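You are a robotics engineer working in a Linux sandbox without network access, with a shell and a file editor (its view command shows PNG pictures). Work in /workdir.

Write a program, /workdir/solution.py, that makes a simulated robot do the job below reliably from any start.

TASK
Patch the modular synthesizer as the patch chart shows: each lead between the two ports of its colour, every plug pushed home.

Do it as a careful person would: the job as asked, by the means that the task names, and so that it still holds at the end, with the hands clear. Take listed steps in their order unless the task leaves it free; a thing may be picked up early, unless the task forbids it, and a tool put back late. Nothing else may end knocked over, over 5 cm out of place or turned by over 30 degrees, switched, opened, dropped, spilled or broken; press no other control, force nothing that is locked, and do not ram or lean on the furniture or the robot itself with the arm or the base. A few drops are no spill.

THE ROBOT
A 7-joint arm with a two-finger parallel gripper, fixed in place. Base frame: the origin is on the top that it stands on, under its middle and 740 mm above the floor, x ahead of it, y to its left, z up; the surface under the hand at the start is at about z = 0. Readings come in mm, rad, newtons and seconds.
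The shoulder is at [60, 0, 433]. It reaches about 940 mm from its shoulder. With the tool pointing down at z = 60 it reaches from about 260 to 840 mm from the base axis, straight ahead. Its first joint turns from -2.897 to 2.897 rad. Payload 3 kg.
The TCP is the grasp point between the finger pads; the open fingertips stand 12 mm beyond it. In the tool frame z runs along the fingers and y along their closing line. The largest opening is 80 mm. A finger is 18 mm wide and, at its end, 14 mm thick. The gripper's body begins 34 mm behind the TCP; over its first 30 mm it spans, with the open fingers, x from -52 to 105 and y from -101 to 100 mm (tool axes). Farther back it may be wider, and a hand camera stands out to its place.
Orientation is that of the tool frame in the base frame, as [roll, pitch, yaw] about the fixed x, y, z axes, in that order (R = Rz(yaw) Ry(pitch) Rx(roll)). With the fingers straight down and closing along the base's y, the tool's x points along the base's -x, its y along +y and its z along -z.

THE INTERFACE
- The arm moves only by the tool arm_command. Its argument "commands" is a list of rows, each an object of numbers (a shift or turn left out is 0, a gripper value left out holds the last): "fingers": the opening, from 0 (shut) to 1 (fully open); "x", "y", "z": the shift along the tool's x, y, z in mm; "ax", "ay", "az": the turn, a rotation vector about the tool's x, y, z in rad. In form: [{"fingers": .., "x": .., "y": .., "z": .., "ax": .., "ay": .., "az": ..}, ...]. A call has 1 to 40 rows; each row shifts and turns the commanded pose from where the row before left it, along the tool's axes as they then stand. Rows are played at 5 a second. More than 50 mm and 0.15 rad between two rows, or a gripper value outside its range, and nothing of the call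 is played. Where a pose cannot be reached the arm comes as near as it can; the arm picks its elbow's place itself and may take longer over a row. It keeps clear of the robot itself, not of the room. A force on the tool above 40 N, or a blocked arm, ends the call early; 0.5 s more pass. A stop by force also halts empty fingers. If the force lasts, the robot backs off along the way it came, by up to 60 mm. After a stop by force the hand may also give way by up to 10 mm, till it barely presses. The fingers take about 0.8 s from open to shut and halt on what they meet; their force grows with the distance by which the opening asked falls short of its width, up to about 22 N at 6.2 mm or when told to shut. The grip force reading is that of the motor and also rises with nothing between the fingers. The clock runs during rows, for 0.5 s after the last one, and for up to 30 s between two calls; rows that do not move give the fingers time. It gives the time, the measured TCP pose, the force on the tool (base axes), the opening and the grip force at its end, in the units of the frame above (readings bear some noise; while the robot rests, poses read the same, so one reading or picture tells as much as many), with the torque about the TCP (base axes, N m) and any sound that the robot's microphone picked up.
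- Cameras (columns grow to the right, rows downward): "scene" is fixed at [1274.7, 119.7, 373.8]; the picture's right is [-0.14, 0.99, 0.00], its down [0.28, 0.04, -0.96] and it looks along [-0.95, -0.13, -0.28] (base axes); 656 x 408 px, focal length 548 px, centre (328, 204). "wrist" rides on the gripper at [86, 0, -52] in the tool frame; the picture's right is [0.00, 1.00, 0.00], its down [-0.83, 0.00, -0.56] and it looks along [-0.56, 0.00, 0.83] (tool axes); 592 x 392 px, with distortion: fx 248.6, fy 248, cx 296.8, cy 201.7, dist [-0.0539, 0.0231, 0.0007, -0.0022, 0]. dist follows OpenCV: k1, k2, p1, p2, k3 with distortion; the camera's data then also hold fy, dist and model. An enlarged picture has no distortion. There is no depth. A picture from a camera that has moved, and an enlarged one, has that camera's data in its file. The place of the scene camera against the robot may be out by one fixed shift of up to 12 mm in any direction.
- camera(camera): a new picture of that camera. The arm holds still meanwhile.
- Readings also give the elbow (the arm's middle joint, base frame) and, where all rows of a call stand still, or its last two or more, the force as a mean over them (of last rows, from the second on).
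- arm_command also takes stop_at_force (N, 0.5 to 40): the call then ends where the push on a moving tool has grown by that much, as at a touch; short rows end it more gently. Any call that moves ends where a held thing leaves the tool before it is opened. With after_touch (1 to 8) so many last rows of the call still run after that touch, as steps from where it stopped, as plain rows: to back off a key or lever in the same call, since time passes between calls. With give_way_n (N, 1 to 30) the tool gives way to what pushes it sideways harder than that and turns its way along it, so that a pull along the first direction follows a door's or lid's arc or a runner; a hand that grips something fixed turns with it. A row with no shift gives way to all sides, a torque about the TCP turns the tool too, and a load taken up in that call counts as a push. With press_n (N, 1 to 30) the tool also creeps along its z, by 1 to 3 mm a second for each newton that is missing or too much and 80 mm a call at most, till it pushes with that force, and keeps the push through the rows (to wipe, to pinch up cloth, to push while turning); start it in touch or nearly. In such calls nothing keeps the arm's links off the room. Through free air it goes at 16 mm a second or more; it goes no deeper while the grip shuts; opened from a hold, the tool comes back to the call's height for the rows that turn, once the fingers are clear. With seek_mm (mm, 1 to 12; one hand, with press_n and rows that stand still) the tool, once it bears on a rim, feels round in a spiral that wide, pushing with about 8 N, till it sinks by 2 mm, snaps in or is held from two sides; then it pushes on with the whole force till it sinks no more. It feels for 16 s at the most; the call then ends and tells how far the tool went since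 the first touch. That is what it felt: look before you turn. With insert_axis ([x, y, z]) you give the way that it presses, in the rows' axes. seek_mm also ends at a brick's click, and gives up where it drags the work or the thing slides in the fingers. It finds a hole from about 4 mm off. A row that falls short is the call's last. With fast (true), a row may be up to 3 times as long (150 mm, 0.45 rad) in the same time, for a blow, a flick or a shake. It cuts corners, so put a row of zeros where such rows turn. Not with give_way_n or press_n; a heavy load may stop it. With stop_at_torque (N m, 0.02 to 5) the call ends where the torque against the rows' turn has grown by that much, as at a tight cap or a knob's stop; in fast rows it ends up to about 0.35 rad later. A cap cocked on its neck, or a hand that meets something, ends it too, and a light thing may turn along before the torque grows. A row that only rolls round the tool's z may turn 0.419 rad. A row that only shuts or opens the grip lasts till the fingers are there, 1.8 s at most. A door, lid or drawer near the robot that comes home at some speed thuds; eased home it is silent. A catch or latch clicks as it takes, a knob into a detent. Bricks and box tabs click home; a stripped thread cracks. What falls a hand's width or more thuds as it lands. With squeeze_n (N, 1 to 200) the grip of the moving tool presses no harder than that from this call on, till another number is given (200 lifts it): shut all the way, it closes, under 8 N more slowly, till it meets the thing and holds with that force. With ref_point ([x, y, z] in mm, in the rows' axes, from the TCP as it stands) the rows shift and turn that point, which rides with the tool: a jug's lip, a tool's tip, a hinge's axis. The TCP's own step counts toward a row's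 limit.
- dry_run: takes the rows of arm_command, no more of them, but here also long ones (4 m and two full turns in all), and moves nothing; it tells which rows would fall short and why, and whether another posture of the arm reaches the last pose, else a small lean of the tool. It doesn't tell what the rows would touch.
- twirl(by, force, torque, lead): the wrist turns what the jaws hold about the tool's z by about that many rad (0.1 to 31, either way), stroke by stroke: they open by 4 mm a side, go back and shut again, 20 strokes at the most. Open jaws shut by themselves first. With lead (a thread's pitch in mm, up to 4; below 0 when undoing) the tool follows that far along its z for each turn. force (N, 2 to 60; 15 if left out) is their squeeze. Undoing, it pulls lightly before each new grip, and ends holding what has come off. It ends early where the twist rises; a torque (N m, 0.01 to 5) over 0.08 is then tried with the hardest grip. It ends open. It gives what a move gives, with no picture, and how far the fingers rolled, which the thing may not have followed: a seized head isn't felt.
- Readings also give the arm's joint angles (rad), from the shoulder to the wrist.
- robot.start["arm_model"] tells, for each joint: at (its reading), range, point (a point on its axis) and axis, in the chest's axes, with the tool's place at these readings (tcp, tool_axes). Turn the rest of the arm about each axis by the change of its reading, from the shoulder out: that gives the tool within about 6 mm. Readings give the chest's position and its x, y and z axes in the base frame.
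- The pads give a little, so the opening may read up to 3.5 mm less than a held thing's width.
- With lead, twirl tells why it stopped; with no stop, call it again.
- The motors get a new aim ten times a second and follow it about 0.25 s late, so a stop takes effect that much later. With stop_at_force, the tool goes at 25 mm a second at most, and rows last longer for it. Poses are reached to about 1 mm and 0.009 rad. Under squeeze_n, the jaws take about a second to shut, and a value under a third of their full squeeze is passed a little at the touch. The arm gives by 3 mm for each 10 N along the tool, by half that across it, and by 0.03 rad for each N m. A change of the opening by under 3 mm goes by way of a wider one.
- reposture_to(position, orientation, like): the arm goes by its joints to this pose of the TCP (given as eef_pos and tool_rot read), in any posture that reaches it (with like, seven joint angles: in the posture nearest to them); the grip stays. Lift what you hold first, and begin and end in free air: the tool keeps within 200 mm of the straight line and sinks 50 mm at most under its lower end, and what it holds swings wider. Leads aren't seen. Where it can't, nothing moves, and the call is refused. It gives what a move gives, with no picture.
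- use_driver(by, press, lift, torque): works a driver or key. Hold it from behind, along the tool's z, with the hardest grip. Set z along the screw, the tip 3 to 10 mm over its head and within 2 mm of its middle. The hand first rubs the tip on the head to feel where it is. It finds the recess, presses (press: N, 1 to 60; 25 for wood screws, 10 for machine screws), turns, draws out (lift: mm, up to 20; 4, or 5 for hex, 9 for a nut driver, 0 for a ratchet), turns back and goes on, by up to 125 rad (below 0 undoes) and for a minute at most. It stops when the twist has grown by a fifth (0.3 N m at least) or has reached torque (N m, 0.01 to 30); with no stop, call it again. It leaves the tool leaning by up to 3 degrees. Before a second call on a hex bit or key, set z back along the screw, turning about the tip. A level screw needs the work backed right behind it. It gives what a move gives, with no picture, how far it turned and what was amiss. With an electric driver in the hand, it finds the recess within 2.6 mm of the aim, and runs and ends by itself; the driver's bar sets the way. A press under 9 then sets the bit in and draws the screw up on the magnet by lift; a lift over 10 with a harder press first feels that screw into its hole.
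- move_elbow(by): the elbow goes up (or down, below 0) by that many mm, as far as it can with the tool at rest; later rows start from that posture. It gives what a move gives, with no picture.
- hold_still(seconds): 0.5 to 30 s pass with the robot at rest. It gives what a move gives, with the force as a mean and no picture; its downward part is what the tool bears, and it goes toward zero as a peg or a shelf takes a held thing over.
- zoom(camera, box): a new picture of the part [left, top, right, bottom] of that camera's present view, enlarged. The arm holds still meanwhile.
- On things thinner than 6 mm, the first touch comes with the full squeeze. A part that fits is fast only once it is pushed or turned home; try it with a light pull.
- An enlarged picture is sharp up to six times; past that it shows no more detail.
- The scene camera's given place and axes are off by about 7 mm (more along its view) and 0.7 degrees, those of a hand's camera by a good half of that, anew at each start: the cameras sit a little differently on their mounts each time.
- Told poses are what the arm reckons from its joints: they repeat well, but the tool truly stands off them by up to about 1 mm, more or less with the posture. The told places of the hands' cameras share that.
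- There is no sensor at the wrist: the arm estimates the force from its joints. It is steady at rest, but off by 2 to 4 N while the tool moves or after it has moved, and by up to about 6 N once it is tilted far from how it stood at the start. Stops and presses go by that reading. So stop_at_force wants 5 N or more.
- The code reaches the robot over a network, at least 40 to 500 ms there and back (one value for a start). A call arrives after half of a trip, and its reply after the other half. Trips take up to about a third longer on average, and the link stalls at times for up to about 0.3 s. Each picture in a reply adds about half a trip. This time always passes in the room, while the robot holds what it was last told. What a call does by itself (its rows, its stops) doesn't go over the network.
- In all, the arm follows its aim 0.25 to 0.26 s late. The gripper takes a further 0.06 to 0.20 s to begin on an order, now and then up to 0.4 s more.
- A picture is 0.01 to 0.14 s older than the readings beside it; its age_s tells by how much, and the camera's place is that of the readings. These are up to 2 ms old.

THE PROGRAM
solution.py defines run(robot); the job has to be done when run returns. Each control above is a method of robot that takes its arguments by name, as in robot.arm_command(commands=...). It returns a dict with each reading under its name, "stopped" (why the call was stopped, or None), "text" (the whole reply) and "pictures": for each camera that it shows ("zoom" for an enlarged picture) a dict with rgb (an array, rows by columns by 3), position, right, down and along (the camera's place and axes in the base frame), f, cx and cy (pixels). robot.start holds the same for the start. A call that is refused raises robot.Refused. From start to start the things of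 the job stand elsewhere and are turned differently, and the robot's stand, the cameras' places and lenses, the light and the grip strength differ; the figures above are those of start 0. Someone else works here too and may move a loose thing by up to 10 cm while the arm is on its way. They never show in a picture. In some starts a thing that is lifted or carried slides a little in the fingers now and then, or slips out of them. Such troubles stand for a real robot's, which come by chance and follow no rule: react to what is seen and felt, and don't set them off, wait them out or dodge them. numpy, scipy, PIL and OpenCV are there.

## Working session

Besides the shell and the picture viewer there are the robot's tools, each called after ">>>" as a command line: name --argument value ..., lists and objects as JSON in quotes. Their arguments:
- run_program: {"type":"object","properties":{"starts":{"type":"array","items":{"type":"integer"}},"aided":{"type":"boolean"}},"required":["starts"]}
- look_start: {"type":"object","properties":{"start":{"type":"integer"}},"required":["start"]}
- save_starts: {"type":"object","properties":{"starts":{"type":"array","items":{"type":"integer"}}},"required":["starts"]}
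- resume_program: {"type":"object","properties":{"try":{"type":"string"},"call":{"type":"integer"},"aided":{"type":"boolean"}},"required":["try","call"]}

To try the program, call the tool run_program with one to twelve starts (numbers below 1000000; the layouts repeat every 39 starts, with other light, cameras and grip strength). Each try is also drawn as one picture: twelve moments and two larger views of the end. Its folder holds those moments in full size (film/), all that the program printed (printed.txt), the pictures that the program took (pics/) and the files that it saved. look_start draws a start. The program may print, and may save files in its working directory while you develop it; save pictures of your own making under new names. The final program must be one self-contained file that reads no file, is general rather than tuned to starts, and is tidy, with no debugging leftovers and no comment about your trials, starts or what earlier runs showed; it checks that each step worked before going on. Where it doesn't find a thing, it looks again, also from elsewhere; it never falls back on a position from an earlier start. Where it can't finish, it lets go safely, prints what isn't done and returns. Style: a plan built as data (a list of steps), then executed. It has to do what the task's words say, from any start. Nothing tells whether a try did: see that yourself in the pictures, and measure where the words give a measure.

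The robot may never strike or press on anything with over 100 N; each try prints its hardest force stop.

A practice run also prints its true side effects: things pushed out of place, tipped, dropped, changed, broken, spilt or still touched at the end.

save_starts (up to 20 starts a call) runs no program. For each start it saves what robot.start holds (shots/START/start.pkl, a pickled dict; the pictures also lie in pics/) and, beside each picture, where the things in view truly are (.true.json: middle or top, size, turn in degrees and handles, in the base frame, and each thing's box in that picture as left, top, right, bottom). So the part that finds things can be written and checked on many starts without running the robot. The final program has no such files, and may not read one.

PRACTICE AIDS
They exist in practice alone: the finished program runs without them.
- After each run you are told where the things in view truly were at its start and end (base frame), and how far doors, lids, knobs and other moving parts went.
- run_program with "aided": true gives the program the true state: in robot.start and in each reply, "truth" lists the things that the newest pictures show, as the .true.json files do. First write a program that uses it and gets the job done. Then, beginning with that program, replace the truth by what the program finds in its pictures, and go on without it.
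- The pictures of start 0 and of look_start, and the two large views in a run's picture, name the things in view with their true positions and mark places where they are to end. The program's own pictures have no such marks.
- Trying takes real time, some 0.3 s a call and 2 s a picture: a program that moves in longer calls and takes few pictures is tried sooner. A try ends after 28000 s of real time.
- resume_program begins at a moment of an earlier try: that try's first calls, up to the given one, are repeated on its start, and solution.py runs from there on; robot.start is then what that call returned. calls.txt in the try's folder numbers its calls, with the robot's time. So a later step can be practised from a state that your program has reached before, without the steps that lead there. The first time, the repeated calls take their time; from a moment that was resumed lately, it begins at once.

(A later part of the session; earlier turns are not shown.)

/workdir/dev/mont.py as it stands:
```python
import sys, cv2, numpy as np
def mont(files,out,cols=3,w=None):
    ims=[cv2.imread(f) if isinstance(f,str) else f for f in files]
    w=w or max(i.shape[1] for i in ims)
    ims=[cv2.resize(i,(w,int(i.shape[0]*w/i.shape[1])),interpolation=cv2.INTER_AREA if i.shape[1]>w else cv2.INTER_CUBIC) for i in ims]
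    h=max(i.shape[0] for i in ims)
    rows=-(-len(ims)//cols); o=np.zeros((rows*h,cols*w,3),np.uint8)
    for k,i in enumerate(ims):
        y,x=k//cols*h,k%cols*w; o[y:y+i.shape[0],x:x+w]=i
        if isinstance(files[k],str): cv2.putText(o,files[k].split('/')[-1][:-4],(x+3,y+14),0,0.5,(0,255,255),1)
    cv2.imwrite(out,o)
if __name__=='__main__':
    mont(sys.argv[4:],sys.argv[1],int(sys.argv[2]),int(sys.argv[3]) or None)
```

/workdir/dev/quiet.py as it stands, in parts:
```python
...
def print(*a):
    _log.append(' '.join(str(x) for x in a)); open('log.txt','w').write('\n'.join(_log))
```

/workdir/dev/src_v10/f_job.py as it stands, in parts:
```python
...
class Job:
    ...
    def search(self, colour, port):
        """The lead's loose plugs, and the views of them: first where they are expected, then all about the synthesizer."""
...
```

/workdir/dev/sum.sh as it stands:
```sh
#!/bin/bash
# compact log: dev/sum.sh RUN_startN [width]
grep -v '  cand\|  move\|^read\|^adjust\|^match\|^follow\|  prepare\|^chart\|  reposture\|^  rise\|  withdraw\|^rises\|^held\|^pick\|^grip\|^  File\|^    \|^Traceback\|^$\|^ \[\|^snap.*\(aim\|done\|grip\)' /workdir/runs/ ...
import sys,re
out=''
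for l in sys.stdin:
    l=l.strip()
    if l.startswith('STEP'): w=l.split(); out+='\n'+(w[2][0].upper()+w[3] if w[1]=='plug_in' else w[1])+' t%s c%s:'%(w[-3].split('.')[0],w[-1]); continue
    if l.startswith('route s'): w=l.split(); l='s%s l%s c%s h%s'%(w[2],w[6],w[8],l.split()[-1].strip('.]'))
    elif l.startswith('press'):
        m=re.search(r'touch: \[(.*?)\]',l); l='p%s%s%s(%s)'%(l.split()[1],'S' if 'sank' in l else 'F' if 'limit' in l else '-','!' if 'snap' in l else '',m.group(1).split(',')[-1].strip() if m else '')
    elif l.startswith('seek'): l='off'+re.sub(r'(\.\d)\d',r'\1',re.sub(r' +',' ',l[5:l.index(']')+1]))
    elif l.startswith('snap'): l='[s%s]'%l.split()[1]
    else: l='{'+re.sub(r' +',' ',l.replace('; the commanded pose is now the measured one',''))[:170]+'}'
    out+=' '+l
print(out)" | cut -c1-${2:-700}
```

```bash
cd /workdir; cat > dev/odd.sh <<'E'
#!/bin/bash
# only the steps with something odd
/workdir/dev/sum.sh $1 5000 | sed 's/STOP stopped in row [0-9]*: the force on the tool changed by as much as was asked; the commanded pos*e*/STOP/g; s/\[[-0-9., ]*\] left \[[-0-9. ]*\]//g; s/{refused [^}]*}/{ref}/g' | grep '{\|p22\|p11-' | cut -c1-${2:-420}
E
chmod +x dev/odd.sh; for s in 121 165 136; do echo == $s; dev/odd.sh 032_start$s 520; done
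```

```text
== 121
O5F t260 c112: s48 l170 c5.3 h28 p11S(-6.9) p18S(-10.6) off[-1.5 5.8 -6.1] {stands [-4.07 -8.18 5.33] [-0.18 -0.86 -0.48]} {TROUBLE the orange plug didn't find its jack} [s8] {SETBACK the orange plug didn't find its jack} [s9]
O5F t345 c145: {route none 0 0} {shift orange [142.12 -53.86 8.38] [ 52.41 -167. -19.62] swing -0.0} {pinch 10.0} {SETBACK no orange plug lay where it could be taken} [s10]
O5F t399 c162: {route none 0 0} {shift orange [ 95.68 -81.03 -33. ] [ 52.07 -169.14 -20.26] swing 0.2} {STOP  [2.4, 1.4, 0.5]} {pinch 0.0} {SETBACK no orange plug lay where it could be taken} [s11]
O5F t440 c178: {route none 0 0} {shift orange [ 98.55 -74.48 -32.3 ] [ 53.67 -159.23 -17.29] swing 0.3} {STOP  [2.9, 3.0, 1.2]} {pinch 0.0} {SETBACK no orange plug lay where it could be taken} [s12]
O5F t481 c194: s-84 l-180 c41.9 h28 {STOP  [1.1, -1.2, 2.6]} {STOP  [1.5, -2.1, 2.3]} {SETBACK something lay in the hand's way to the orange plug} [s13]
O5F t521 c212: s-84 l-170 c46.2 h28 {STOP  [1.2, 0.2, 1.9]} {STOP  [0.5, -1.6, 3.1]} {SETBACK something lay in the hand's way to the orange plug} [s14] {RuntimeError: dev limit} {real time 980.838}
== 165
G0B t598 c249: s40 l-40 c31.7 h28 {STOP  [0.0, -2.7, -2.6]} {CAUGHT} {STOP  [0.0, -2.0, -3.4]} {CAUGHT} p11S(-5.8) p18S!(-4.8) off[ 0.4 0.2 -2.2]
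G2F t700 c286: {route none 6 6} {shift green [-224. 35.88 73.42] [-114.24 -67.29 10.2 ] swing -2.5} {pinch 3.0} {STOP  [-0.2, 3.7, -3.4]} {SETBACK no green plug lay where it could be taken} [s19]
G2F t751 c309: {route none 0 0} {shift green [-202.95 21.36 36.32] [-106.52 -95.91 1.64] swing -0.7} {pinch 0.0} {SETBACK no green plug lay where it could be taken} [s20]
G2F t831 c349: {route none 0 0} {shift green [-209.52 35.24 37.33] [-109.57 -84.58 5.03] swing -0.6} {pinch 0.0} {SETBACK no green plug lay where it could be taken} [s21]
G2F t885 c373: {route none 0 0} {shift green [-209.77 37.36 37.86] [-117.35 -55.74 13.65] swing 2.2} {pinch 0.0} {SETBACK no green plug lay where it could be taken} [s22]
G2F t937 c397: {route none 0 0} {shift green [-204.43 36.93 26.53] [-117.58 -54.87 13.91] swing -2.4} {pinch 3.0} {STOP  [-2.1, 6.8, -0.4]} {SETBACK no green plug lay where it could be taken} [s23] {STOP  [-3.0, 5.2, -1.5]} [s24]
G2F t1003 c425: {MOVED [-0.28 -4.84 0. ] 2.162} {route none 0 0} {shift green [-187.8 -16.4 60.02] [-122.99 -34.82 19.91] swing 1.7} {pinch 3.0} {SETBACK no green plug lay where it could be taken} [s25] {STOP  [-4.0, 1.8, -2.5]} [s26] {STOP  [-1.1, -0.5, -0.1]} {RuntimeError: dev limit} {real time 2158.348}
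== 136
P5B t30 c23: s43 l40 c3.7 h28 p11S(-6.9) p18-(-3.5) {TROUBLE the purple plug slipped out of the fingers} [s2] {SETBACK the purple plug slipped out of the fingers} [s3]
P5B t107 c55: s43 l-50 c4.3 h28 p11S(-6.9) p18-(-1.2) off[-0.7 -2.1 2.9] {stands [2.4 0.53 2.46] [ 0.13 0.11 -0.99]} p22S!(-4.8)
G0B t700 c296: s48 l30 c6.1 h28 {STOP  [2.8, -1.8, -1.6]} {CAUGHT} p11S(-8.5) p18-(-1.7) off[ 2.0 -3.3 2.9] {stands [-6.14 10.56 16.15] [-0.4 0.71 -0.59]} p11-(-4.5) off[-1.4 -5.3 8.6 ] {stands [-6.55 3.73 10.49] [-0.26 0.48 -0.84]} {TROUBLE the green plug has slid too far in the fingers} [s22] {HEARD ['heard: pop, thud']} {ref} {ref} {ref} {ref} {ref} {ref} {ref} {ref} {ref} {ref} {ref} {ref} {ref} {ref} {ref} {ref} {ref} {STOP stopped in row 21: the force on the tool passed its limit at 44 N (the readings are fro
G0B t874 c372: {MOVED [-25.22 -64.67 0. ] -8.342} {UNFILLED orange Port(column=5, row=0) 5.924} {UNFILLED yellow Port(column=3, row=0) inf} {SETBACK a plug has come out again} [s25]
O5F t900 c386: {UNFILLED orange Port(column=4, row=1) 2.437} {UNFILLED yellow Port(column=1, row=1) 2.299} {UNFILLED purple Port(column=5, row=1) 1.207} {SETBACK a plug has come out again} [s26]
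P5B t914 c396: {push_home slant 48 lean -36 1.955 0.468} p22-(-0.1) {SETBACK the purple plug went in without a snap} [s27]
P5B t970 c418: {push_home slant 48 lean 4 2.365 0.475} p22-(0.8) {SETBACK the purple plug went in without a snap} [s28]
O4B t1038 c449: {push_home slant 43 lean 4 0.034 0.0} p22-(0.0) {SETBACK the orange plug went in without a snap} [s29]
O4B t1094 c469: {push_home slant -54 lean 4 2.893 0.0} p22-(0.0) {SETBACK the orange plug went in without a snap} [s30]
O4B t1147 c489: {push_home slant 54 lean 4 1.384 0.0} p22-(0.0) {SETBACK the orange plug went in without a snap} [s31]
O4B t1202 c510: {push_home slant -45 lean 4 3.0 0.0} p22-(0.0) {SETBACK the orange plug went in without a snap} [s32]
O4B t1254 c530: {push_home slant 40 lean 4 0.764 0.028} p22-(0.0) {SETBACK the orange plug went in without a snap} [s33] {RuntimeError: dev limit} {real time 2772.592}
```

```bash
cd /workdir; cd runs/032_start121; python3 ../../dev/mont.py /tmp/m.png 3 520 s07_aim.png s08_setback.png s09_setback.png s10_setback.png s11_setback.png s13_setback.png; sed -n '/STEP plug_in orange 5F/,/TROUBLE/p' log.txt | grep -v "  cand\|  rise\|^rises\|prepare" | sed -n 8,30p | cut -c1-200
```

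```text
route slant 48 skew 12 lean 170 cost 5.3 grip 4.2 n 53 via [-15. -84.  50.] [ -5. -30.  28.]
  move [646.   0. 350.] 23 miss 1.2 F 2 [ 0.69  0.26 -0.73  2.02  0.22  0.93 -1.68] dq 0.01
  move [636.   8. 106.] 6 miss 0.9 F 2 [ 0.59  0.76 -0.45  2.19  0.46  0.04 -1.67] dq 0.03
pick orange [ 144.57 -106.04  -37.48] [-0.08 -0.86 -0.5 ] refit [-0.09 -0.08 -0.19] [1.   0.61 0.86 0.82] held [ 6.77  0.   20.55]
  move [642.   3.  65.] 2 miss 0.9 F 3 [ 0.5   0.86 -0.36  2.12  0.46 -0.01 -1.66] dq 0.02
  move [646.   0.  38.] 6 miss 1.2 F 2 [ 0.45  0.93 -0.32  2.06  0.44 -0.04 -1.66] dq 0.01
grip 9.7 [-0.53  0.87 -0.52]
  move [623. -17. 140.] 12 miss 0.9 F 4 [-0.68  0.71  0.49  2.05  0.85  0.72 -2.39] dq 0.12
  move [640.  66. 115.] 7 miss 0.7 F 1 [-0.56  0.81  0.54  2.01  0.93  0.59 -2.38] dq 0.02
held [ 2.25 -1.38 -1.26] -5.443 0.468
  move [641.  66. 100.] 2 miss 0.6 F 4 [-0.5   0.82  0.5   2.    0.9   0.52 -2.35] dq 0.00
  move [641.  66.  95.] 1 miss 0.8 F 4 [-0.5   0.83  0.5   1.99  0.89  0.52 -2.34] dq 0.01
snap 7 aim
press 11 4.5 stopped in row 3: it sank and bears again, or is held from two sides; the commanded pose is now the measured one ['the tool went since the first touch: [-3.4, 1.2, -6.9]'] 9.7 [2.2, 0.3, 
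press 18 1 stopped in row 3: it sank and bears again, or is held from two sides; the commanded pose is now the measured one ['the tool went since the first touch: [0.3, 4.4, -10.6]'] 10.0 [2.1, 0.9, 1
seek [-1.51  5.88 -6.11] False bias [1.59 0.2  0.  ]
held [-0.44 -1.58 -1.26] 57.009 0.469
stands [-4.07 -8.18  5.33] [-0.18 -0.86 -0.48]
  move [640.  71.  90.] 2 miss 0.9 F 4 [-0.51  0.85  0.52  2.    0.9   0.49 -2.35] dq 0.00
TROUBLE the orange plug didn't find its jack
STEP plug_in orange 5F 345.1 call 145
  move [639. -22. 350.] 23 miss 0.4 F 4 [ 0.63  0.58 -1.07  1.9   1.22  1.63  0.74] dq 0.01
  move [702. -40. 171.] 5 miss 1.3 F 2 [ 0.32  1.04 -0.79  1.56  1.47  1.62  0.62] dq 0.01
```

View /tmp/m.png

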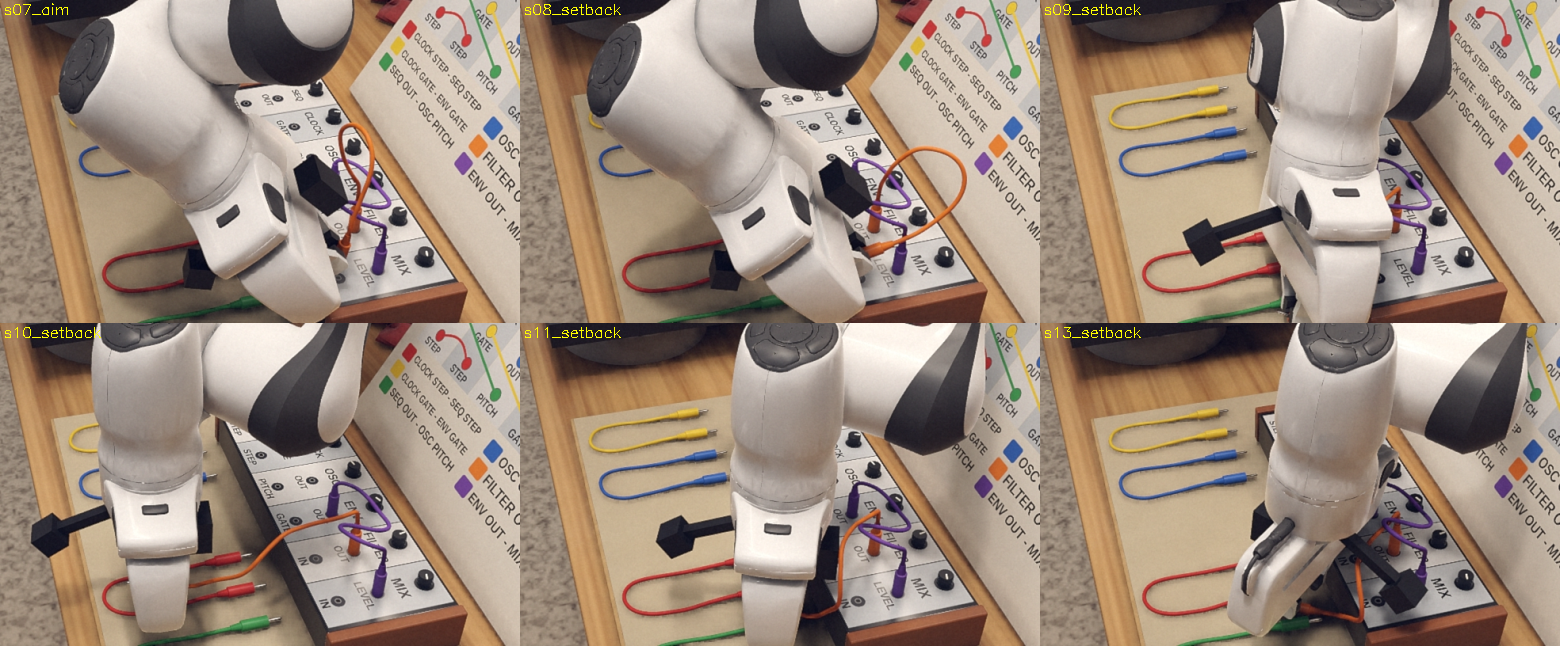

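```bash
cd /workdir; cat > dev/pics.py <<'E'
"""pics.py run lo hi [kind] -> prints the picture files taken between those calls"""
import glob,os,sys
run,lo,hi=sys.argv[1],int(sys.argv[2]),int(sys.argv[3]); kind=sys.argv[4] if len(sys.argv)>4 else ''
calls=[l.split() for l in open('/workdir/runs/%s/calls.txt'%run) if l[0].isdigit()]
cams=[int(c[0]) for c in calls if c[3] in('camera','zoom')]
files=[f for f in sorted(glob.glob('/workdir/runs/%s/pics/*.png'%run),key=lambda f:int(os.path.basename(f).split('_')[0])) if '000_' not in f]
print(*[f for c,f in zip(cams[-len(files):],files) if lo<=c<=hi and kind in f])
E
f=""; for c in 112 145 162 178; do f="$f $(python3 dev/pics.py 032_start121 $c $((c+10)) wrist | cut -d' ' -f1)"; done; python3 dev/mont.py /tmp/m.png 2 592 $f
```

```text
(no output)
```

View /tmp/m.png

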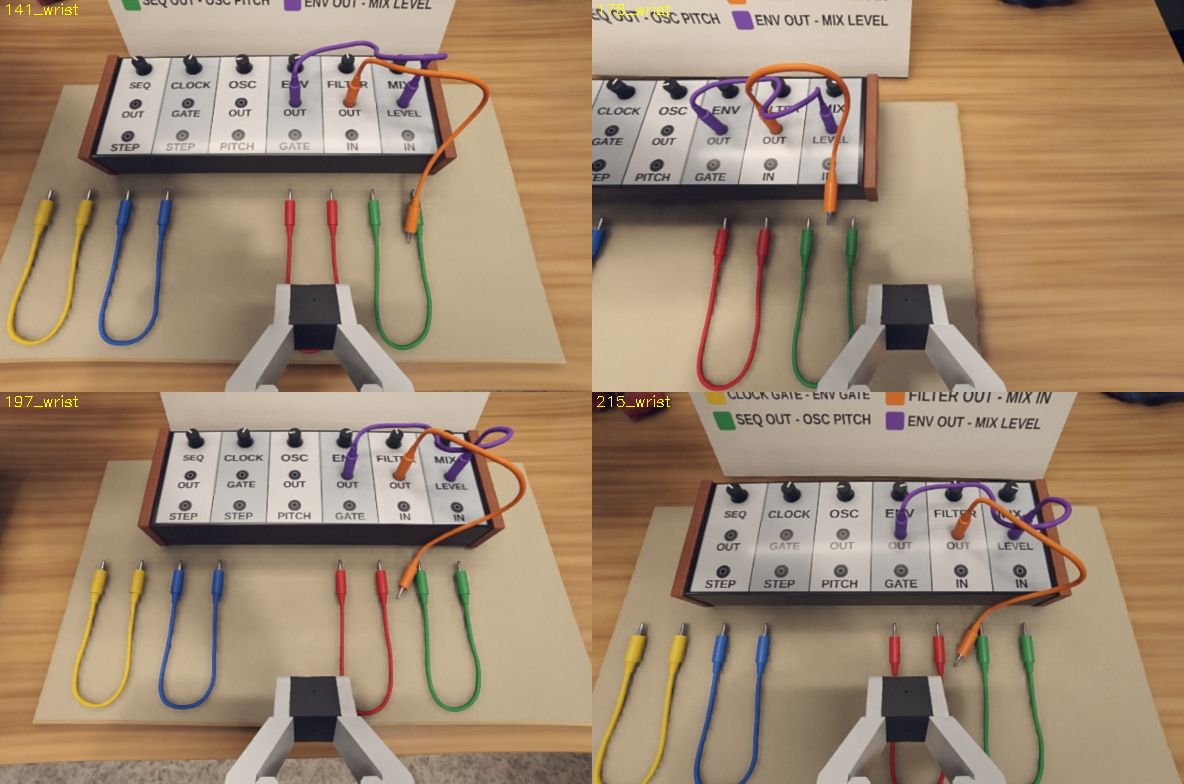

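```bash
cd /workdir; cat > dev/t31.py <<'E'
import glob,re,numpy as np,collections
V=lambda s:np.array([float(x) for x in re.split('[ ,]+',re.search(r'\[ *(.*?) *\]',s).group(1))])
rows=[]
for f in sorted(glob.glob('/workdir/runs/0[23][0-9]_start*/log.txt')):
    if int(f.split('/')[3][:3])<25: continue
    for s in open(f).read().split('STEP ')[1:]:
        L=s.split('\n'); r=[l for l in L if l.startswith('route s')]; h=[l for l in L if l.startswith('held')]
        if not r or not h: continue
        i=[k for k,l in enumerate(L) if l.startswith('press')]
        if not i: continue
        j=next((k for k in range(i[0],len(L)) if L[k].startswith(('seek','TROUBLE'))),None)
        if j is None: continue
        tr=[V(l[l.index('touch: '):]) if 'touch: ' in l else np.zeros(3) for l in L[i[0]:j] if l.startswith('press')]
        w=r[0].split(); off=V(L[j]) if L[j].startswith('seek') else None; hw=h[0].split(']')[1].split()
        rows.append(dict(run=f.split('/')[3],step=' '.join(L[0].split()[1:3]),slant=int(w[2]),skew=int(w[4]),lean=int(w[6]),shift=V(h[0]),ang=float(hw[0]),score=float(hw[1]),tr=tr,off=off,snap=off is not None and 'True' in L[j],trouble='TROUBLE' in s,n=len([l for l in L if l.startswith('seek')]),bias=V(L[j][L[j].index('bias'):]) if off is not None else None))
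if __name__=='__main__':
    print(len(rows),'troubles',sum(r['trouble'] for r in rows))
    for r in rows:
        first=r['off'][2]-sum(t[2] for t in r['tr']) if r['off'] is not None else 99; r['first']=first
    print(np.histogram([r['first'] for r in rows],[-20,4,8,10,12,14,16,20,100]))
    for r in rows:
        if r['trouble'] or r['n']>1: print(r['run'][:3],r['run'][9:],r['step'],'s%d k%d l%d'%(r['slant'],r['skew'],r['lean']),r['shift'].round(1),'%.0f° %.2f'%(r['ang'],r['score']),'first %.0f'%r['first'],*[t.round(0) for t in r['tr']],'n',r['n'],'T' if r['trouble'] else '')
E
python3 dev/t31.py
```

```text
413 troubles 13
(array([  2, 259,  20,  37,  56,  34,   3,   2]), array([-20,   4,   8,  10,  12,  14,  16,  20, 100]))
025 16 yellow 1B s43 k0 l40 [-1.1 -0.2 -0.1] -0° 0.59 first 15 [-2.  3. -8.] [ 0.  0. -2.] n 4 T
025 21 red 0F s40 k0 l70 [-2.4 -1.4  0.7] -2° 0.51 first 14 [ 3. -4. -3.] n 2 T
028 19 red 1F s40 k-12 l-180 [ 0.9 -1.6  1.1] 0° 0.57 first 14 [ 0.  3. -8.] [ 0.  0. -1.] n 2 T
031 127 red 1F s40 k0 l0 [ 0.3 -0.4  0.5] 0° 0.56 first 17 [11. -4. -6.] [ -1.  -2. -10.] n 3 T
031 40 green 0B s43 k0 l0 [ 0.   0.  -0.3] 0° 0.65 first 13 [-2.  4. -4.] n 3 T
031 40 red 0F s40 k0 l0 [-0.1 -0.2 -0.3] 0° 0.44 first 9 [ 1. -1. -9.] n 2 
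031 82 yellow 3F s-72 k0 l-180 [ 0.2 -0.4 -1.3] 3° 0.43 first 99 [-1. -0. -4.] n 0 T
031 82 red 1F s40 k-21 l0 [ 0.5  0.2 -1.2] 3° 0.28 first 16 [ 4. -6. -7.] [  2.  -5. -14.] n 4 T
031 88 yellow 1B s40 k0 l20 [-0.4  0.4  0.9] 2° 0.57 first 0 [ 6. -6. -8.] [ 1. -4. -3.] n 4 T
032 121 orange 5F s48 k12 l170 [ 2.2 -1.4 -1.3] -5° 0.47 first 11 [-3.  1. -7.] [  0.   4. -11.] n 1 T
032 136 purple 5B s43 k0 l40 [ 1.4 -0.6  1.5] 0° 0.39 first 99 [-1.  2. -7.] [-2.  3. -4.] n 0 T
032 136 green 0B s48 k0 l30 [-1.  -1.1  0.3] -5° 0.42 first 13 [ 2. -3. -8.] [ 0. -0. -2.] n 2 T
032 18 purple 3B s54 k0 l150 [ 3.8 -1.2  0.5] -2° 0.54 first 12 [-0. -2. -7.] [ 0.  0. -1.] n 3 
032 204 orange 4B s36 k-12 l110 [ 0.  -2.1 -0.4] -2° 0.41 first 10 [-1.  1. -8.] n 2 
032 205 orange 5F s54 k12 l-160 [-0.8 -0.3 -0.9] 3° 0.53 first 14 [-2. -4. -4.] n 1 T
032 205 green 2F s48 k-21 l170 [-1.5  0.4 -1.5] -1° 0.37 first 7 [-0.  0. -9.] n 2 T
```

```bash
cd /workdir; wc -l src/*.py; cat src/a_geometry.py src/d_arm.py
```

```text
   194 src/a_geometry.py
   223 src/b_panel.py
   225 src/c_plugs.py
   306 src/d_arm.py
   373 src/e_plan.py
   498 src/f_job.py
  1819 total
"""Patch a modular synthesizer as its patch chart shows.

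The wrist camera finds the panel, calibrates itself on the jacks and reads the chart. The plan
is then one step for each plug: find it, grip its barrel aslant, measure it in the fingers and
press it into its jack. Lengths are in mm and angles in rad unless a name says otherwise.
"""
import contextlib
import heapq
import itertools
from collections import Counter, defaultdict, namedtuple
from functools import partial

import cv2
import numpy as np
from scipy.ndimage import map_coordinates
from scipy.optimize import least_squares, linear_sum_assignment
from scipy.sparse.csgraph import connected_components, dijkstra
from scipy.spatial.transform import Rotation

UP = np.array([0.0, 0.0, 1.0])

# The chart's card, measured from the middle of the knobs in its drawing, with the stand behind it.
CARD_LOW, CARD_HIGH = np.array([-215.0, -260.0, -160.0]), np.array([215.0, 60.0, 2.0])

# The synthesizer in its own frame: x along the modules, y towards the knobs, z = 0 on the panel.
COLUMNS, COLUMN_PITCH, ROW_PITCH = 6, 55.0, 38.0
FRONT, BACK = 0, 1
KNOB_Y, KNOB_RADIUS, KNOB_HEIGHT = 64.0, 10.0, 12.0
CASE_LOW, CASE_HIGH = np.array([-179.0, -41.0, -60.0]), np.array([179.0, 83.0, 1.0])
CHEEK_BOXES = (((-181, -43, -60), (-169, 85, 4)), ((169, -43, -60), (181, 85, 4)))
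PANEL_HEIGHT, MAT_THICKNESS, MAT_FRONT = 57.0, 11.0, -240.0
SHELF_LOW, SHELF_HIGH = np.array([-1500.0, 280.0, 585.0]), np.array([1500.0, 600.0, 1500.0])  # over the bench's back

# A plug: metal tip, coloured barrel, tapering strain relief.
TIP_LENGTH, BARREL_LENGTH, BARREL_RADIUS, BODY_LENGTH = 14.0, 26.0, 5.45, 36.0
TIP_RADIUS, RELIEF_RADII = 1.75, (3.8, 2.75)
GRIP_SPOT = 17.0  # how far behind the barrel's front the pads hold it

# Hue range in degrees at middling brightness, and least saturation, after white balance.
COLOURS = {"red": (-14, 7, 0.42), "orange": (9, 26, 0.53), "yellow": (39, 62, 0.48),
           "green": (95, 170, 0.25), "blue": (198, 240, 0.30), "purple": (247, 310, 0.25)}

CABLE_LENGTH, ABOVE_LEADS = 245.0, 225.0

# The hand as boxes in the tool frame, each from its low to its high corner.
OPENING, FINGER_CORNER = 29.0, np.array([9.0, 12.0])
FINGER_BOXES = np.array([[(-9, y, -37), (9, y + 14, 12)] for y in (OPENING / 2, -OPENING / 2 - 14)])
BODY_BOXES = np.array([[(x0, -half, z0), (x1, half, z1)] for x0, x1, half, z0, z1 in (
    (-20, 20, 101, -66, -37), (-31, 31, 101, -100, -66), (-52, -29, 18, -89, -50), (31, 80, 15, -100, -80),
    (78, 102, 15, -90, -57), (100, 114, 15, -82, -66), (-42, 42, 42, -260, -100))])
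SPAN_BOXES = np.vstack([BODY_BOXES, [[FINGER_BOXES[1, 0], FINGER_BOXES[0, 1]]]])  # with the gap between the fingers
# The robot's stand in the base frame: plate, pedestal with the first link, and pole.
STAND_BOXES = (((-200, -120, 66), (147, 218, 101)), ((-200, -110, 0), (135, 110, 260)), ((-175, 150, 0), (-95, 230, 1500)))
WRIST_LENGTH, HUB_HEIGHT, STRAIGHT_ELBOW = 207.0, 350.0, 0.65

Port = namedtuple("Port", "column row")
Plug = namedtuple("Plug", "front axis")  # middle of the barrel's front face; direction of the tip
PORTS = [Port(column, row) for column in range(COLUMNS) for row in (FRONT, BACK)]


class Setback(Exception):
    """Something didn't go as meant; the step may be tried again."""


# ---------------------------------------------------------------- geometry

def unit(vector):
    return np.asarray(vector, float) / np.linalg.norm(vector)


def turn(rotation_vector):
    return Rotation.from_rotvec(rotation_vector).as_matrix()


def turn_of(matrix):
    return Rotation.from_matrix(matrix).as_rotvec()


def azimuth(vector):
    return np.arctan2(vector[1], vector[0])


def level(angle):
    return np.array([np.cos(angle), np.sin(angle), 0.0])


def wrapped(angle, low=-np.pi):
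    return (angle - low) % (2 * np.pi) + low


def axes_from(z, x):
    """Right-handed axes with this z, and x as near to the given one as can be."""
    z = unit(z)
    x = unit(x - z * np.dot(x, z))
    return np.column_stack([x, np.cross(z, x), z])


class Pose(namedtuple("Pose", "at axes")):
    """A rigid frame."""

    def __matmul__(self, other):
        return Pose(self.place(other.at), self.axes @ other.axes)

    def inverse(self):
        return Pose(-self.at @ self.axes, self.axes.T)

    def place(self, points):
        return self.at + np.asarray(points, float) @ self.axes.T

    def local(self, points):
        return (np.asarray(points, float) - self.at) @ self.axes

    def shifted(self, by):
        return Pose(self.at + by, self.axes)

    def at_height(self, z):
        return self.shifted(UP * (z - self.at[2]))

    def carry(self, plug):
        return Plug(self.place(plug.front), self.axes @ plug.axis)


def distances(points, others):
    """From each of the points to each of the others."""
    return np.linalg.norm(np.reshape(points, (-1, 1, 3)) - np.reshape(others, (1, -1, 3)), axis=-1)


def between(start, goal, share=0.5):
    return Pose(start.at + (goal.at - start.at) * share, turn(turn_of(goal.axes @ start.axes.T) * share) @ start.axes)


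def jack_spot(port):
    return np.array([(port.column - (COLUMNS - 1) / 2) * COLUMN_PITCH, (port.row - 0.5) * ROW_PITCH, 0])


def knob_spots():
    return np.array([[jack_spot(Port(column, BACK))[0], KNOB_Y, 0] for column in range(COLUMNS)])


def tip_of(plug):
    return plug.front + plug.axis * TIP_LENGTH


def middle_of(plug):
    return plug.front - plug.axis * BARREL_LENGTH / 2


class View:
    """A picture of the wrist camera with its lens model."""

    def __init__(self, picture, correction=np.zeros(6)):
        left, _, right = np.linalg.svd(np.column_stack([picture[k] for k in ("right", "down", "along")]))
        self.rgb = picture["rgb"]
        self.told = Pose(np.array(picture["position"], float), left @ right)
        self.focal = np.array([picture["f"], picture.get("fy", picture["f"])], float)
        self.centre = np.array([picture["cx"], picture["cy"]], float) - 0.5
        self.distortion = np.array(picture.get("dist", np.zeros(5)), float)
        self.correct(correction)

    def correct(self, correction):
        """Apply the error of the camera's mount: a shift and a turn in the camera's axes."""
        self.pose = self.told @ Pose(correction[:3], turn(correction[3:]))

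    def project(self, points):
        """Pixels and depths of base-frame points."""
        seen = self.pose.local(points)
        depth = np.maximum(seen[..., 2], 1.0)
        x, y = seen[..., 0] / depth, seen[..., 1] / depth
        k1, k2, p1, p2, k3 = self.distortion
        r2 = np.minimum(x * x + y * y, 3.0)
        gain = 1 + r2 * (k1 + r2 * (k2 + r2 * k3))
        bent = np.stack([x * gain + 2 * p1 * x * y + p2 * (r2 + 2 * x * x),
                         y * gain + 2 * p2 * x * y + p1 * (r2 + 2 * y * y)], -1)
        return bent * self.focal + self.centre, depth

    def shows(self, pixels):
        """Which pixels lie in the picture, and not on the shut fingers at its lower edge."""
        x, y = np.moveaxis((pixels - self.centre) / self.focal, -1, 0)
        on_fingers = (y > 0.31) & (np.abs(x) < 0.65 * y - 0.05)
        return ((pixels > 1) & (pixels < np.array(self.rgb.shape[1::-1]) - 2)).all(-1) & ~on_fingers

    def rays(self, pixels):
        flat = ((np.asarray(pixels, float) - self.centre) / self.focal).reshape(-1, 1, 2)
        flat = cv2.undistortPoints(flat, np.eye(3), self.distortion).reshape(-1, 2)
        rays = np.column_stack([flat, np.ones(len(flat))]) @ self.pose.axes.T
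        return rays / np.linalg.norm(rays, axis=1, keepdims=True)

    def flatten(self, plane, xs, ys):
        """The picture as it would look painted on the xy plane of that frame."""
        x, y = np.meshgrid(xs, ys)
        pixels = self.project(plane.place(np.stack([x, y, 0 * x], -1)))[0].astype(np.float32)
        return cv2.remap(self.rgb, pixels[..., 0], pixels[..., 1], cv2.INTER_CUBIC)


# ---------------------------------------------------------------- the arm

def hand_axes(heading, tilt):
    """The camera's side of the hand faces `heading`; `tilt` swings the fingers from straight down to that side."""
    return axes_from(level(heading) * np.sin(tilt) - UP * np.cos(tilt), level(heading) * np.cos(tilt) + UP * np.sin(tilt))


def heading_of(hand):
    return azimuth(hand.axes[:, 1]) + np.pi / 2


def tilt_of(hand):
    return np.arctan2(hand.axes[:, 2] @ level(heading_of(hand)), -hand.axes[2, 2])


def hub_for(hand, swing=0.0, tilted=False):
    """A pose above this one and above everything on the table, where the arm is at ease."""
    axes = hand_axes(heading_of(hand) + swing, np.clip(tilt_of(hand), -0.85, 0.85) if tilted else 0)
    wrist = (hand.at - axes[:, 2] * WRIST_LENGTH) * [1, 1, 0]
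    outwards = np.clip(np.linalg.norm(wrist), 400, 660) - np.linalg.norm(wrist)
    return Pose(hand.at + unit(wrist) * outwards, axes).at_height(HUB_HEIGHT)


def hubs_for(hand):
    """Hubs with their costs; the others are for when the wrist can't reach the first."""
    return [(abs(swing) / 2 + tilted / 4, hub_for(hand, swing, tilted)) for swing in (0, -0.8, 0.8) for tilted in (False, True)]


def poses_along(path, step):
    """Even steps from the path's first pose through the others, the first left out."""
    poses = []
    for start, goal in zip(path, path[1:]):
        swing = turn_of(goal.axes @ start.axes.T)
        count = np.ceil(max(np.linalg.norm(goal.at - start.at) / step, np.linalg.norm(swing) / min(0.14, step / 180), 1))
        poses += [between(start, goal, share) for share in np.arange(1, count + 1) / count]
    return poses


def excess(amount, scale):
    """A cost that is 0 up to an amount of 0 and 1 at `scale`."""
    return (np.maximum(amount, 0) / scale) ** 2


class Linkage:
    """The arm's joints. It works on many postures at once, one in each row."""

    # Balls round the links: a blend of upper arm, elbow, wrist and flange, shifts along the elbow's and the wrist's axis, a radius.
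    BALLS = np.array([[1, 0, 0, 0, 0, 0, 70], [0, 1, 0, 0, -55, 0, 80], [0, 1, 0, 0, 55, 0, 80], [0, 0.7, 0.3, 0, 0, 0, 65],
                      [0, 0.45, 0.55, 0, 0, 45, 65], [0, 0.2, 0.8, 0, 0, 75, 50], [0, 0, 1, 0, 0, 75, 58], [0, 0, 1, 0, 0, 0, 58],
                      [0, 0, 0.5, 0.5, 0, 0, 60]])

    def __init__(self, start):
        model = {name: np.array(value) for name, value in start["arm_model"].items()}
        self.zero, self.limits, self.axes = model["at"], model["range"], model["axis"]
        self.limits[3, 0] = STRAIGHT_ELBOW
        self.points = model["point"] + start["chest position"]
        self.tool = Pose(model["tcp"] + start["chest position"], model["tool_axes"].T)
        self.skews = np.cross(np.eye(3), (self.axes / np.linalg.norm(self.axes, axis=1, keepdims=True))[:, None])

    def forward(self, joints):
        """The tool's place and axes, and each joint's point and axis."""
        angles = (joints - self.zero)[..., None, None]
        turns = np.eye(3) + np.sin(angles) * self.skews + (1 - np.cos(angles)) * (self.skews @ self.skews)
        axes, shift = np.tile(np.eye(3), (len(joints), 1, 1)), np.zeros((len(joints), 3))
        points, directions = [], []
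        for k in range(7):
            points.append(axes @ self.points[k] + shift)
            directions.append(axes @ self.axes[k])
            axes = axes @ turns[:, k]
            shift = points[-1] - axes @ self.points[k]
        return axes @ self.tool.at + shift, axes @ self.tool.axes, np.stack(points, 1), np.stack(directions, 1)

    def towards(self, joints, goal, most=np.inf):
        """The least change of the joints towards the goal, and how far off they were."""
        at, axes, points, directions = self.forward(joints)
        jacobian = np.concatenate([np.cross(directions, at[:, None] - points) / 300, directions], -1)
        swing = goal.axes @ axes.transpose(0, 2, 1)
        miss = np.column_stack([(goal.at - at) / 300, (swing - swing.transpose(0, 2, 1))[:, [2, 0, 1], [1, 2, 0]] / 2])
        size = np.linalg.norm(miss, axis=1)
        miss = miss * np.minimum(1, most / (size + 1e-9))[:, None]
        weights = np.linalg.solve(jacobian.transpose(0, 2, 1) @ jacobian + 1e-4 * np.eye(6), miss[..., None])
        return joints + (jacobian @ weights)[..., 0], size

    def postures(self, goal):
        """Postures that reach the goal, with the elbow in various places."""
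        joints = np.array([[azimuth(goal.at) + swing, lean, -swing, 2.1, 0, 1, wrist] for swing, lean, wrist in
                           itertools.product(np.linspace(-1.5, 1.5, 9), (-0.5, 0.2, 0.9), (-3, -0.8, 1.4))])
        for _ in range(25):
            joints, miss = self.towards(joints, goal, most=0.3)
        joints = joints[((self.forward(joints)[1] * goal.axes).sum((1, 2)) > 2.9) & (miss < 0.003)]
        flipped = joints * [1, -1, 1, 1, 1, 1, 1] + [np.pi, 0, np.pi, 0, 0, 0, 0]  # the same, with the shoulder turned round
        joints, distinct = wrapped(np.vstack([joints, flipped]), self.limits.mean(1) - np.pi), []
        for posture in joints[self.margins(joints) > 0.1]:
            if all(np.abs(posture - other).max() > 0.22 for other in distinct):
                distinct.append(posture)
        return np.reshape(distinct, (-1, 7))

    def margins(self, joints):
        return np.minimum(joints - self.limits[:, 0], self.limits[:, 1] - joints).min(-1)

    def follow(self, joints, path):
        """The joints at each step of the path, as the arm would move them."""
        track = [joints]
        for pose in poses_along(path, 35):
            track.append(self.towards(track[-1], pose)[0])
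        return np.array(track)

    def strain(self, track, room, from_here=False):
        """For each posture: about 0 where the track is easy, more near limits and obstacles, infinite past them.

        A track that begins where the arm stands may be as tight as it is there.
        """
        _, _, points, directions = self.forward(track.reshape(-1, 7))
        balls, radii = self.BALLS[:, :4] @ points[:, [2, 3, 5, 6]] + self.BALLS[:, 4:6] @ directions[:, [3, 5]], self.BALLS[:, 6]
        gaps = room.gaps(balls) - radii
        for side in (-75, 75):  # the shoulder's housing
            housing = self.points[0] + side * directions[:, None, 1]
            gaps[:, 5:] = np.minimum(gaps[:, 5:], np.linalg.norm(balls[:, 5:] - housing, axis=-1) - radii[5:] - 80)
        gaps, margins = gaps.min(1).reshape(track.shape[:2]), self.margins(track)
        gap, margin, jump = gaps.min(0), margins.min(0), np.abs(np.diff(track, axis=0)).max((0, 2))
        elbow = points[:, 3, 2].reshape(track.shape[:2]).min(0)
        cost = excess(50 - gap, 25) + excess(0.35 - margin, 0.15) + excess(jump - 0.3, 0.15) + excess(700 - elbow, 200)
        clear = (gap > 5) | from_here & (gap > gaps[0] - 2)
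        within = (margin > 0.06) | from_here & (margin > margins[0] - 0.01)
        return np.where(clear & within & (jump < 0.7), cost, np.inf)

    def strays(self, postures):
        """The joints on the way through these postures, and how far the tool is from a straight line at each."""
        track = np.vstack([np.linspace(a, b, 36 // (len(postures) - 1)) for a, b in zip(postures, postures[1:])])
        places = self.forward(track)[0]
        return track, places - np.linspace(places[0], places[-1], len(track))

    def ways_between(self, start, goal):
        """Lists of postures to stop at on the way from one to another: lest the tool swing far out, or the upper arm lean far back."""
        if np.linalg.norm(self.strays([start, goal])[1], axis=1).max() < 80:
            yield []
        else:
            even = np.linspace(start, goal, 4)[1:3].ravel()
            bounds = np.minimum(np.tile(self.limits[:, 0] + 0.1, 2), even - 0.01), np.maximum(np.tile(self.limits[:, 1] - 0.1, 2), even + 0.01)
            fit = least_squares(lambda x: np.r_[self.strays([start, x[:7], x[7:], goal])[1].ravel() / 200, x - even], even, bounds=bounds, max_nfev=12)
            yield [fit.x[:7], fit.x[7:]]
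        midway = (start + goal) / 2
        yield [midway - 0.7 * np.array([0, midway[1], 0, abs(midway[1]), 0, 0, 0])]


class Arm:
    """Moves, fingers and the wrist camera."""

    def __init__(self, robot):
        self.robot, self.state = robot, robot.start
        self.linkage = Linkage(robot.start)
        self.mount = self.pose.inverse() @ View(robot.start["pictures"]["wrist"]).told
        self.correction = np.zeros(6)
        self.pops = self.snaps = 0  # how often a plug was heard coming out or falling, and going home

    @property
    def pose(self):
        return Pose(np.array(self.state["eef_pos"], float), Rotation.from_euler("xyz", self.state["tool_rot"]).as_matrix())

    @property
    def joints(self):
        return np.array([self.state["joint angles"]], float)

    @property
    def opening(self):
        return self.state["gripper_width"]

    def heard(self, sound):
        return any("heard" in line and sound in line for line in self.state["text"].splitlines())

    def note(self, reply):
        """Keep the readings of a move; tells why it was stopped, if it was."""
        self.state = reply
        self.pops += self.heard("pop") or self.heard("thud")
        self.snaps += self.heard("snap")
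        return reply["stopped"]

    def command(self, rows, **options):
        return self.note(self.robot.arm_command(commands=rows, **options))

    def steer(self, goals, step, opening=None, **options):
        """Send the rows that lead through the goals; tells why they were stopped, if they were."""
        poses = [self.pose] + poses_along([self.pose, *goals], step)
        expected = self.linkage.follow(self.joints, [self.pose, *goals])[-1, 0]  #DEV
        moves = [a.inverse() @ b for a, b in zip(poses, poses[1:])]
        rows = [dict(zip(("x", "y", "z", "ax", "ay", "az"), map(float, np.r_[move.at, turn_of(move.axes)]))) for move in moves]
        if opening is not None:
            rows[0]["fingers"] = opening / 80
        for first in range(0, len(rows), 40):
            if self.command(rows[first:first + 40], **options):
                trace("STOP", self.state["stopped"][:90], self.pose.at, "left", goals[-1].at - self.pose.at, self.state["ft_force"])  #DEV
                return self.state["stopped"]
        trace("  move", goals[-1].at.round(), len(rows), "miss %.1f" % self.miss(goals[-1]), "F %.0f" % np.linalg.norm(self.state["ft_force"]), self.joints[0], "dq %.2f" % np.abs(expected - self.joints[0]).max())  #DEV
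        return None

    def miss(self, goal):
        offset = self.pose.inverse() @ goal
        return max(np.linalg.norm(offset.at), np.linalg.norm(turn_of(offset.axes)) * 100)

    def move(self, *goals, step=45, opening=None):
        stopped = self.steer(goals, step, opening)
        if not stopped and 3 < self.miss(goals[-1]) < 15:
            stopped = self.steer(goals[-1:], 10)
        if stopped or self.miss(goals[-1]) > 8:
            raise Setback(f"a move was stopped ({stopped})" if stopped else "a pose is out of reach")

    def feel(self, *goals, force, step=20):
        """Go slowly through the goals; tells whether nothing held the hand back by that force."""
        return not self.steer(goals, step, stop_at_force=force)

    def strain(self, path, room):
        """The strain of going through these poses from where the arm stands."""
        return self.linkage.strain(self.linkage.follow(self.joints, [self.pose, *path]), room, from_here=True)[0]

    def back_from_here(self, path):
        """The path's poses from the one that the hand is nearest to back to the first."""
        return path[np.argmin([np.linalg.norm(pose.at - self.pose.at) for pose in path])::-1]

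    def skim(self, path):
        """Go through the poses among the leads. Where one catches on the hand, step back and go on higher up."""
        poses = poses_along([self.pose, *path], 18)
        for _ in range(4):
            if self.feel(*poses, force=6):
                return
            trace("CAUGHT")  #DEV
            back, *ahead = poses[max(len(self.back_from_here(poses)) - 3, 0):]
            poses = [back] + [pose.shifted(UP * 25) for pose in (back, *ahead)]
        raise Setback("a lead kept holding the hand back")

    def reposture(self, pose, like):
        """Go to the pose by the joints; tells whether the robot found a way."""
        try:
            stopped = self.note(self.robot.reposture_to(position=pose.at.tolist(), like=like.tolist(),
                                                        orientation=Rotation.from_matrix(pose.axes).as_euler("xyz").tolist()))
        except self.robot.Refused as why:  #DEV
            trace("  refused", self.joints[0], like, str(why)[:200])  #DEV
            return False  #DEV
        except self.robot.Refused:
            return False
        trace("  reposture", like, self.joints[0] - like, self.state["stopped"], self.pose.at - pose.at)  #DEV
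        if stopped:
            raise Setback(f"a move was stopped ({stopped})")
        return True

    def prepare(self, first, rest, room):
        """Go to the hub that a path begins with, in the posture that makes the path easiest; tells whether there is one.

        The path comes in two parts: up to its hardest pose, and the rest.
        """
        linkage, hub, path = self.linkage, first[0], first + rest
        postures = linkage.follow(linkage.postures(first[-1]), first[::-1])[-1]
        strays = [np.linalg.norm(linkage.strays([self.joints[0], posture])[1], axis=1).max() for posture in postures]
        costs = linkage.strain(linkage.follow(postures, path), room) + 0.7 + (np.minimum(strays, 200) / 120) ** 2
        trace("  prepare", self.strain(path, room), np.sort(costs)[:3], np.isfinite(costs).sum())  #DEV
        for k in np.argsort(costs)[:8]:
            if not costs[k] < self.strain(path, room):
                break
            for stops in linkage.ways_between(self.joints[0], postures[k]):
                track = linkage.strays([self.joints[0], *stops, postures[k]])[0]
                strain = linkage.strain(track[:, None], room, from_here=True)[0]
                poses = [Pose(*(part[0] for part in linkage.forward(stop[None])[:2])) for stop in stops]
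                if (costs[k] + strain / 2 < self.strain(path, room) and all(pose.at[2] > ABOVE_LEADS + 40 for pose in poses)
                        and all(map(self.reposture, poses + [hub], stops + [postures[k]]))):
                    return True
        reachable = np.isfinite(self.strain(path, room))
        if reachable:
            self.move(hub)
        return reachable

    def fingers(self, opening):
        self.command([{"fingers": opening / 80}])

    def lean_down(self, *depths):
        """Shift the arm's aim down by each depth in turn."""
        self.command([dict(zip("xyz", map(float, -self.pose.axes[2] * depth))) for depth in depths])

    def press_down(self, force, seek):
        """Creep straight down, feel that far round for a hole and push into it; tells whether it sank, and whether it snapped."""
        stopped = self.command([{}] * 3, press_n=force, seek_mm=seek, insert_axis=[float(v) for v in -self.pose.axes[2]])
        trace("press", force, seek, self.state["stopped"], [l for l in self.state["text"].split("\n") if "heard" in l or "touch" in l], self.opening, self.state["ft_force"])  #DEV
        snapped = self.heard("snap")
        if not stopped:  # the arm still pushes
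            self.lean_down(-max(self.state["ft_force"][2], 0) / 4)
        return snapped or "sank" in (stopped or ""), snapped

    def looking(self, eye, heading, pitch=0.0):
        """The hand pose that puts the camera at `eye`, looking down or by `pitch` towards the heading."""
        along = self.mount.axes[:, 2]
        axes = hand_axes(heading, pitch - np.arctan2(along[0], along[2]))
        return Pose(np.asarray(eye, float) - axes @ self.mount.at, axes)

    def look(self):
        return View(self.robot.camera(camera="wrist")["pictures"]["wrist"], self.correction)

    def look_between_fingers(self, spot):
        """An enlarged view of a tool-frame spot, and the hand's pose when it was taken."""
        lens = View(self.robot.start["pictures"]["wrist"])
        lens.pose = self.mount
        size = np.array(lens.rgb.shape[1::-1], float)
        half = size / 6.5
        middle = np.clip(lens.project(spot)[0], half, size - half)
        reply = self.robot.zoom(camera="wrist", box=[float(v) for v in np.r_[middle - half, middle + half]])
        view = View(reply["pictures"]["zoom"], self.correction)
        return view, view.told @ self.mount.inverse()
```

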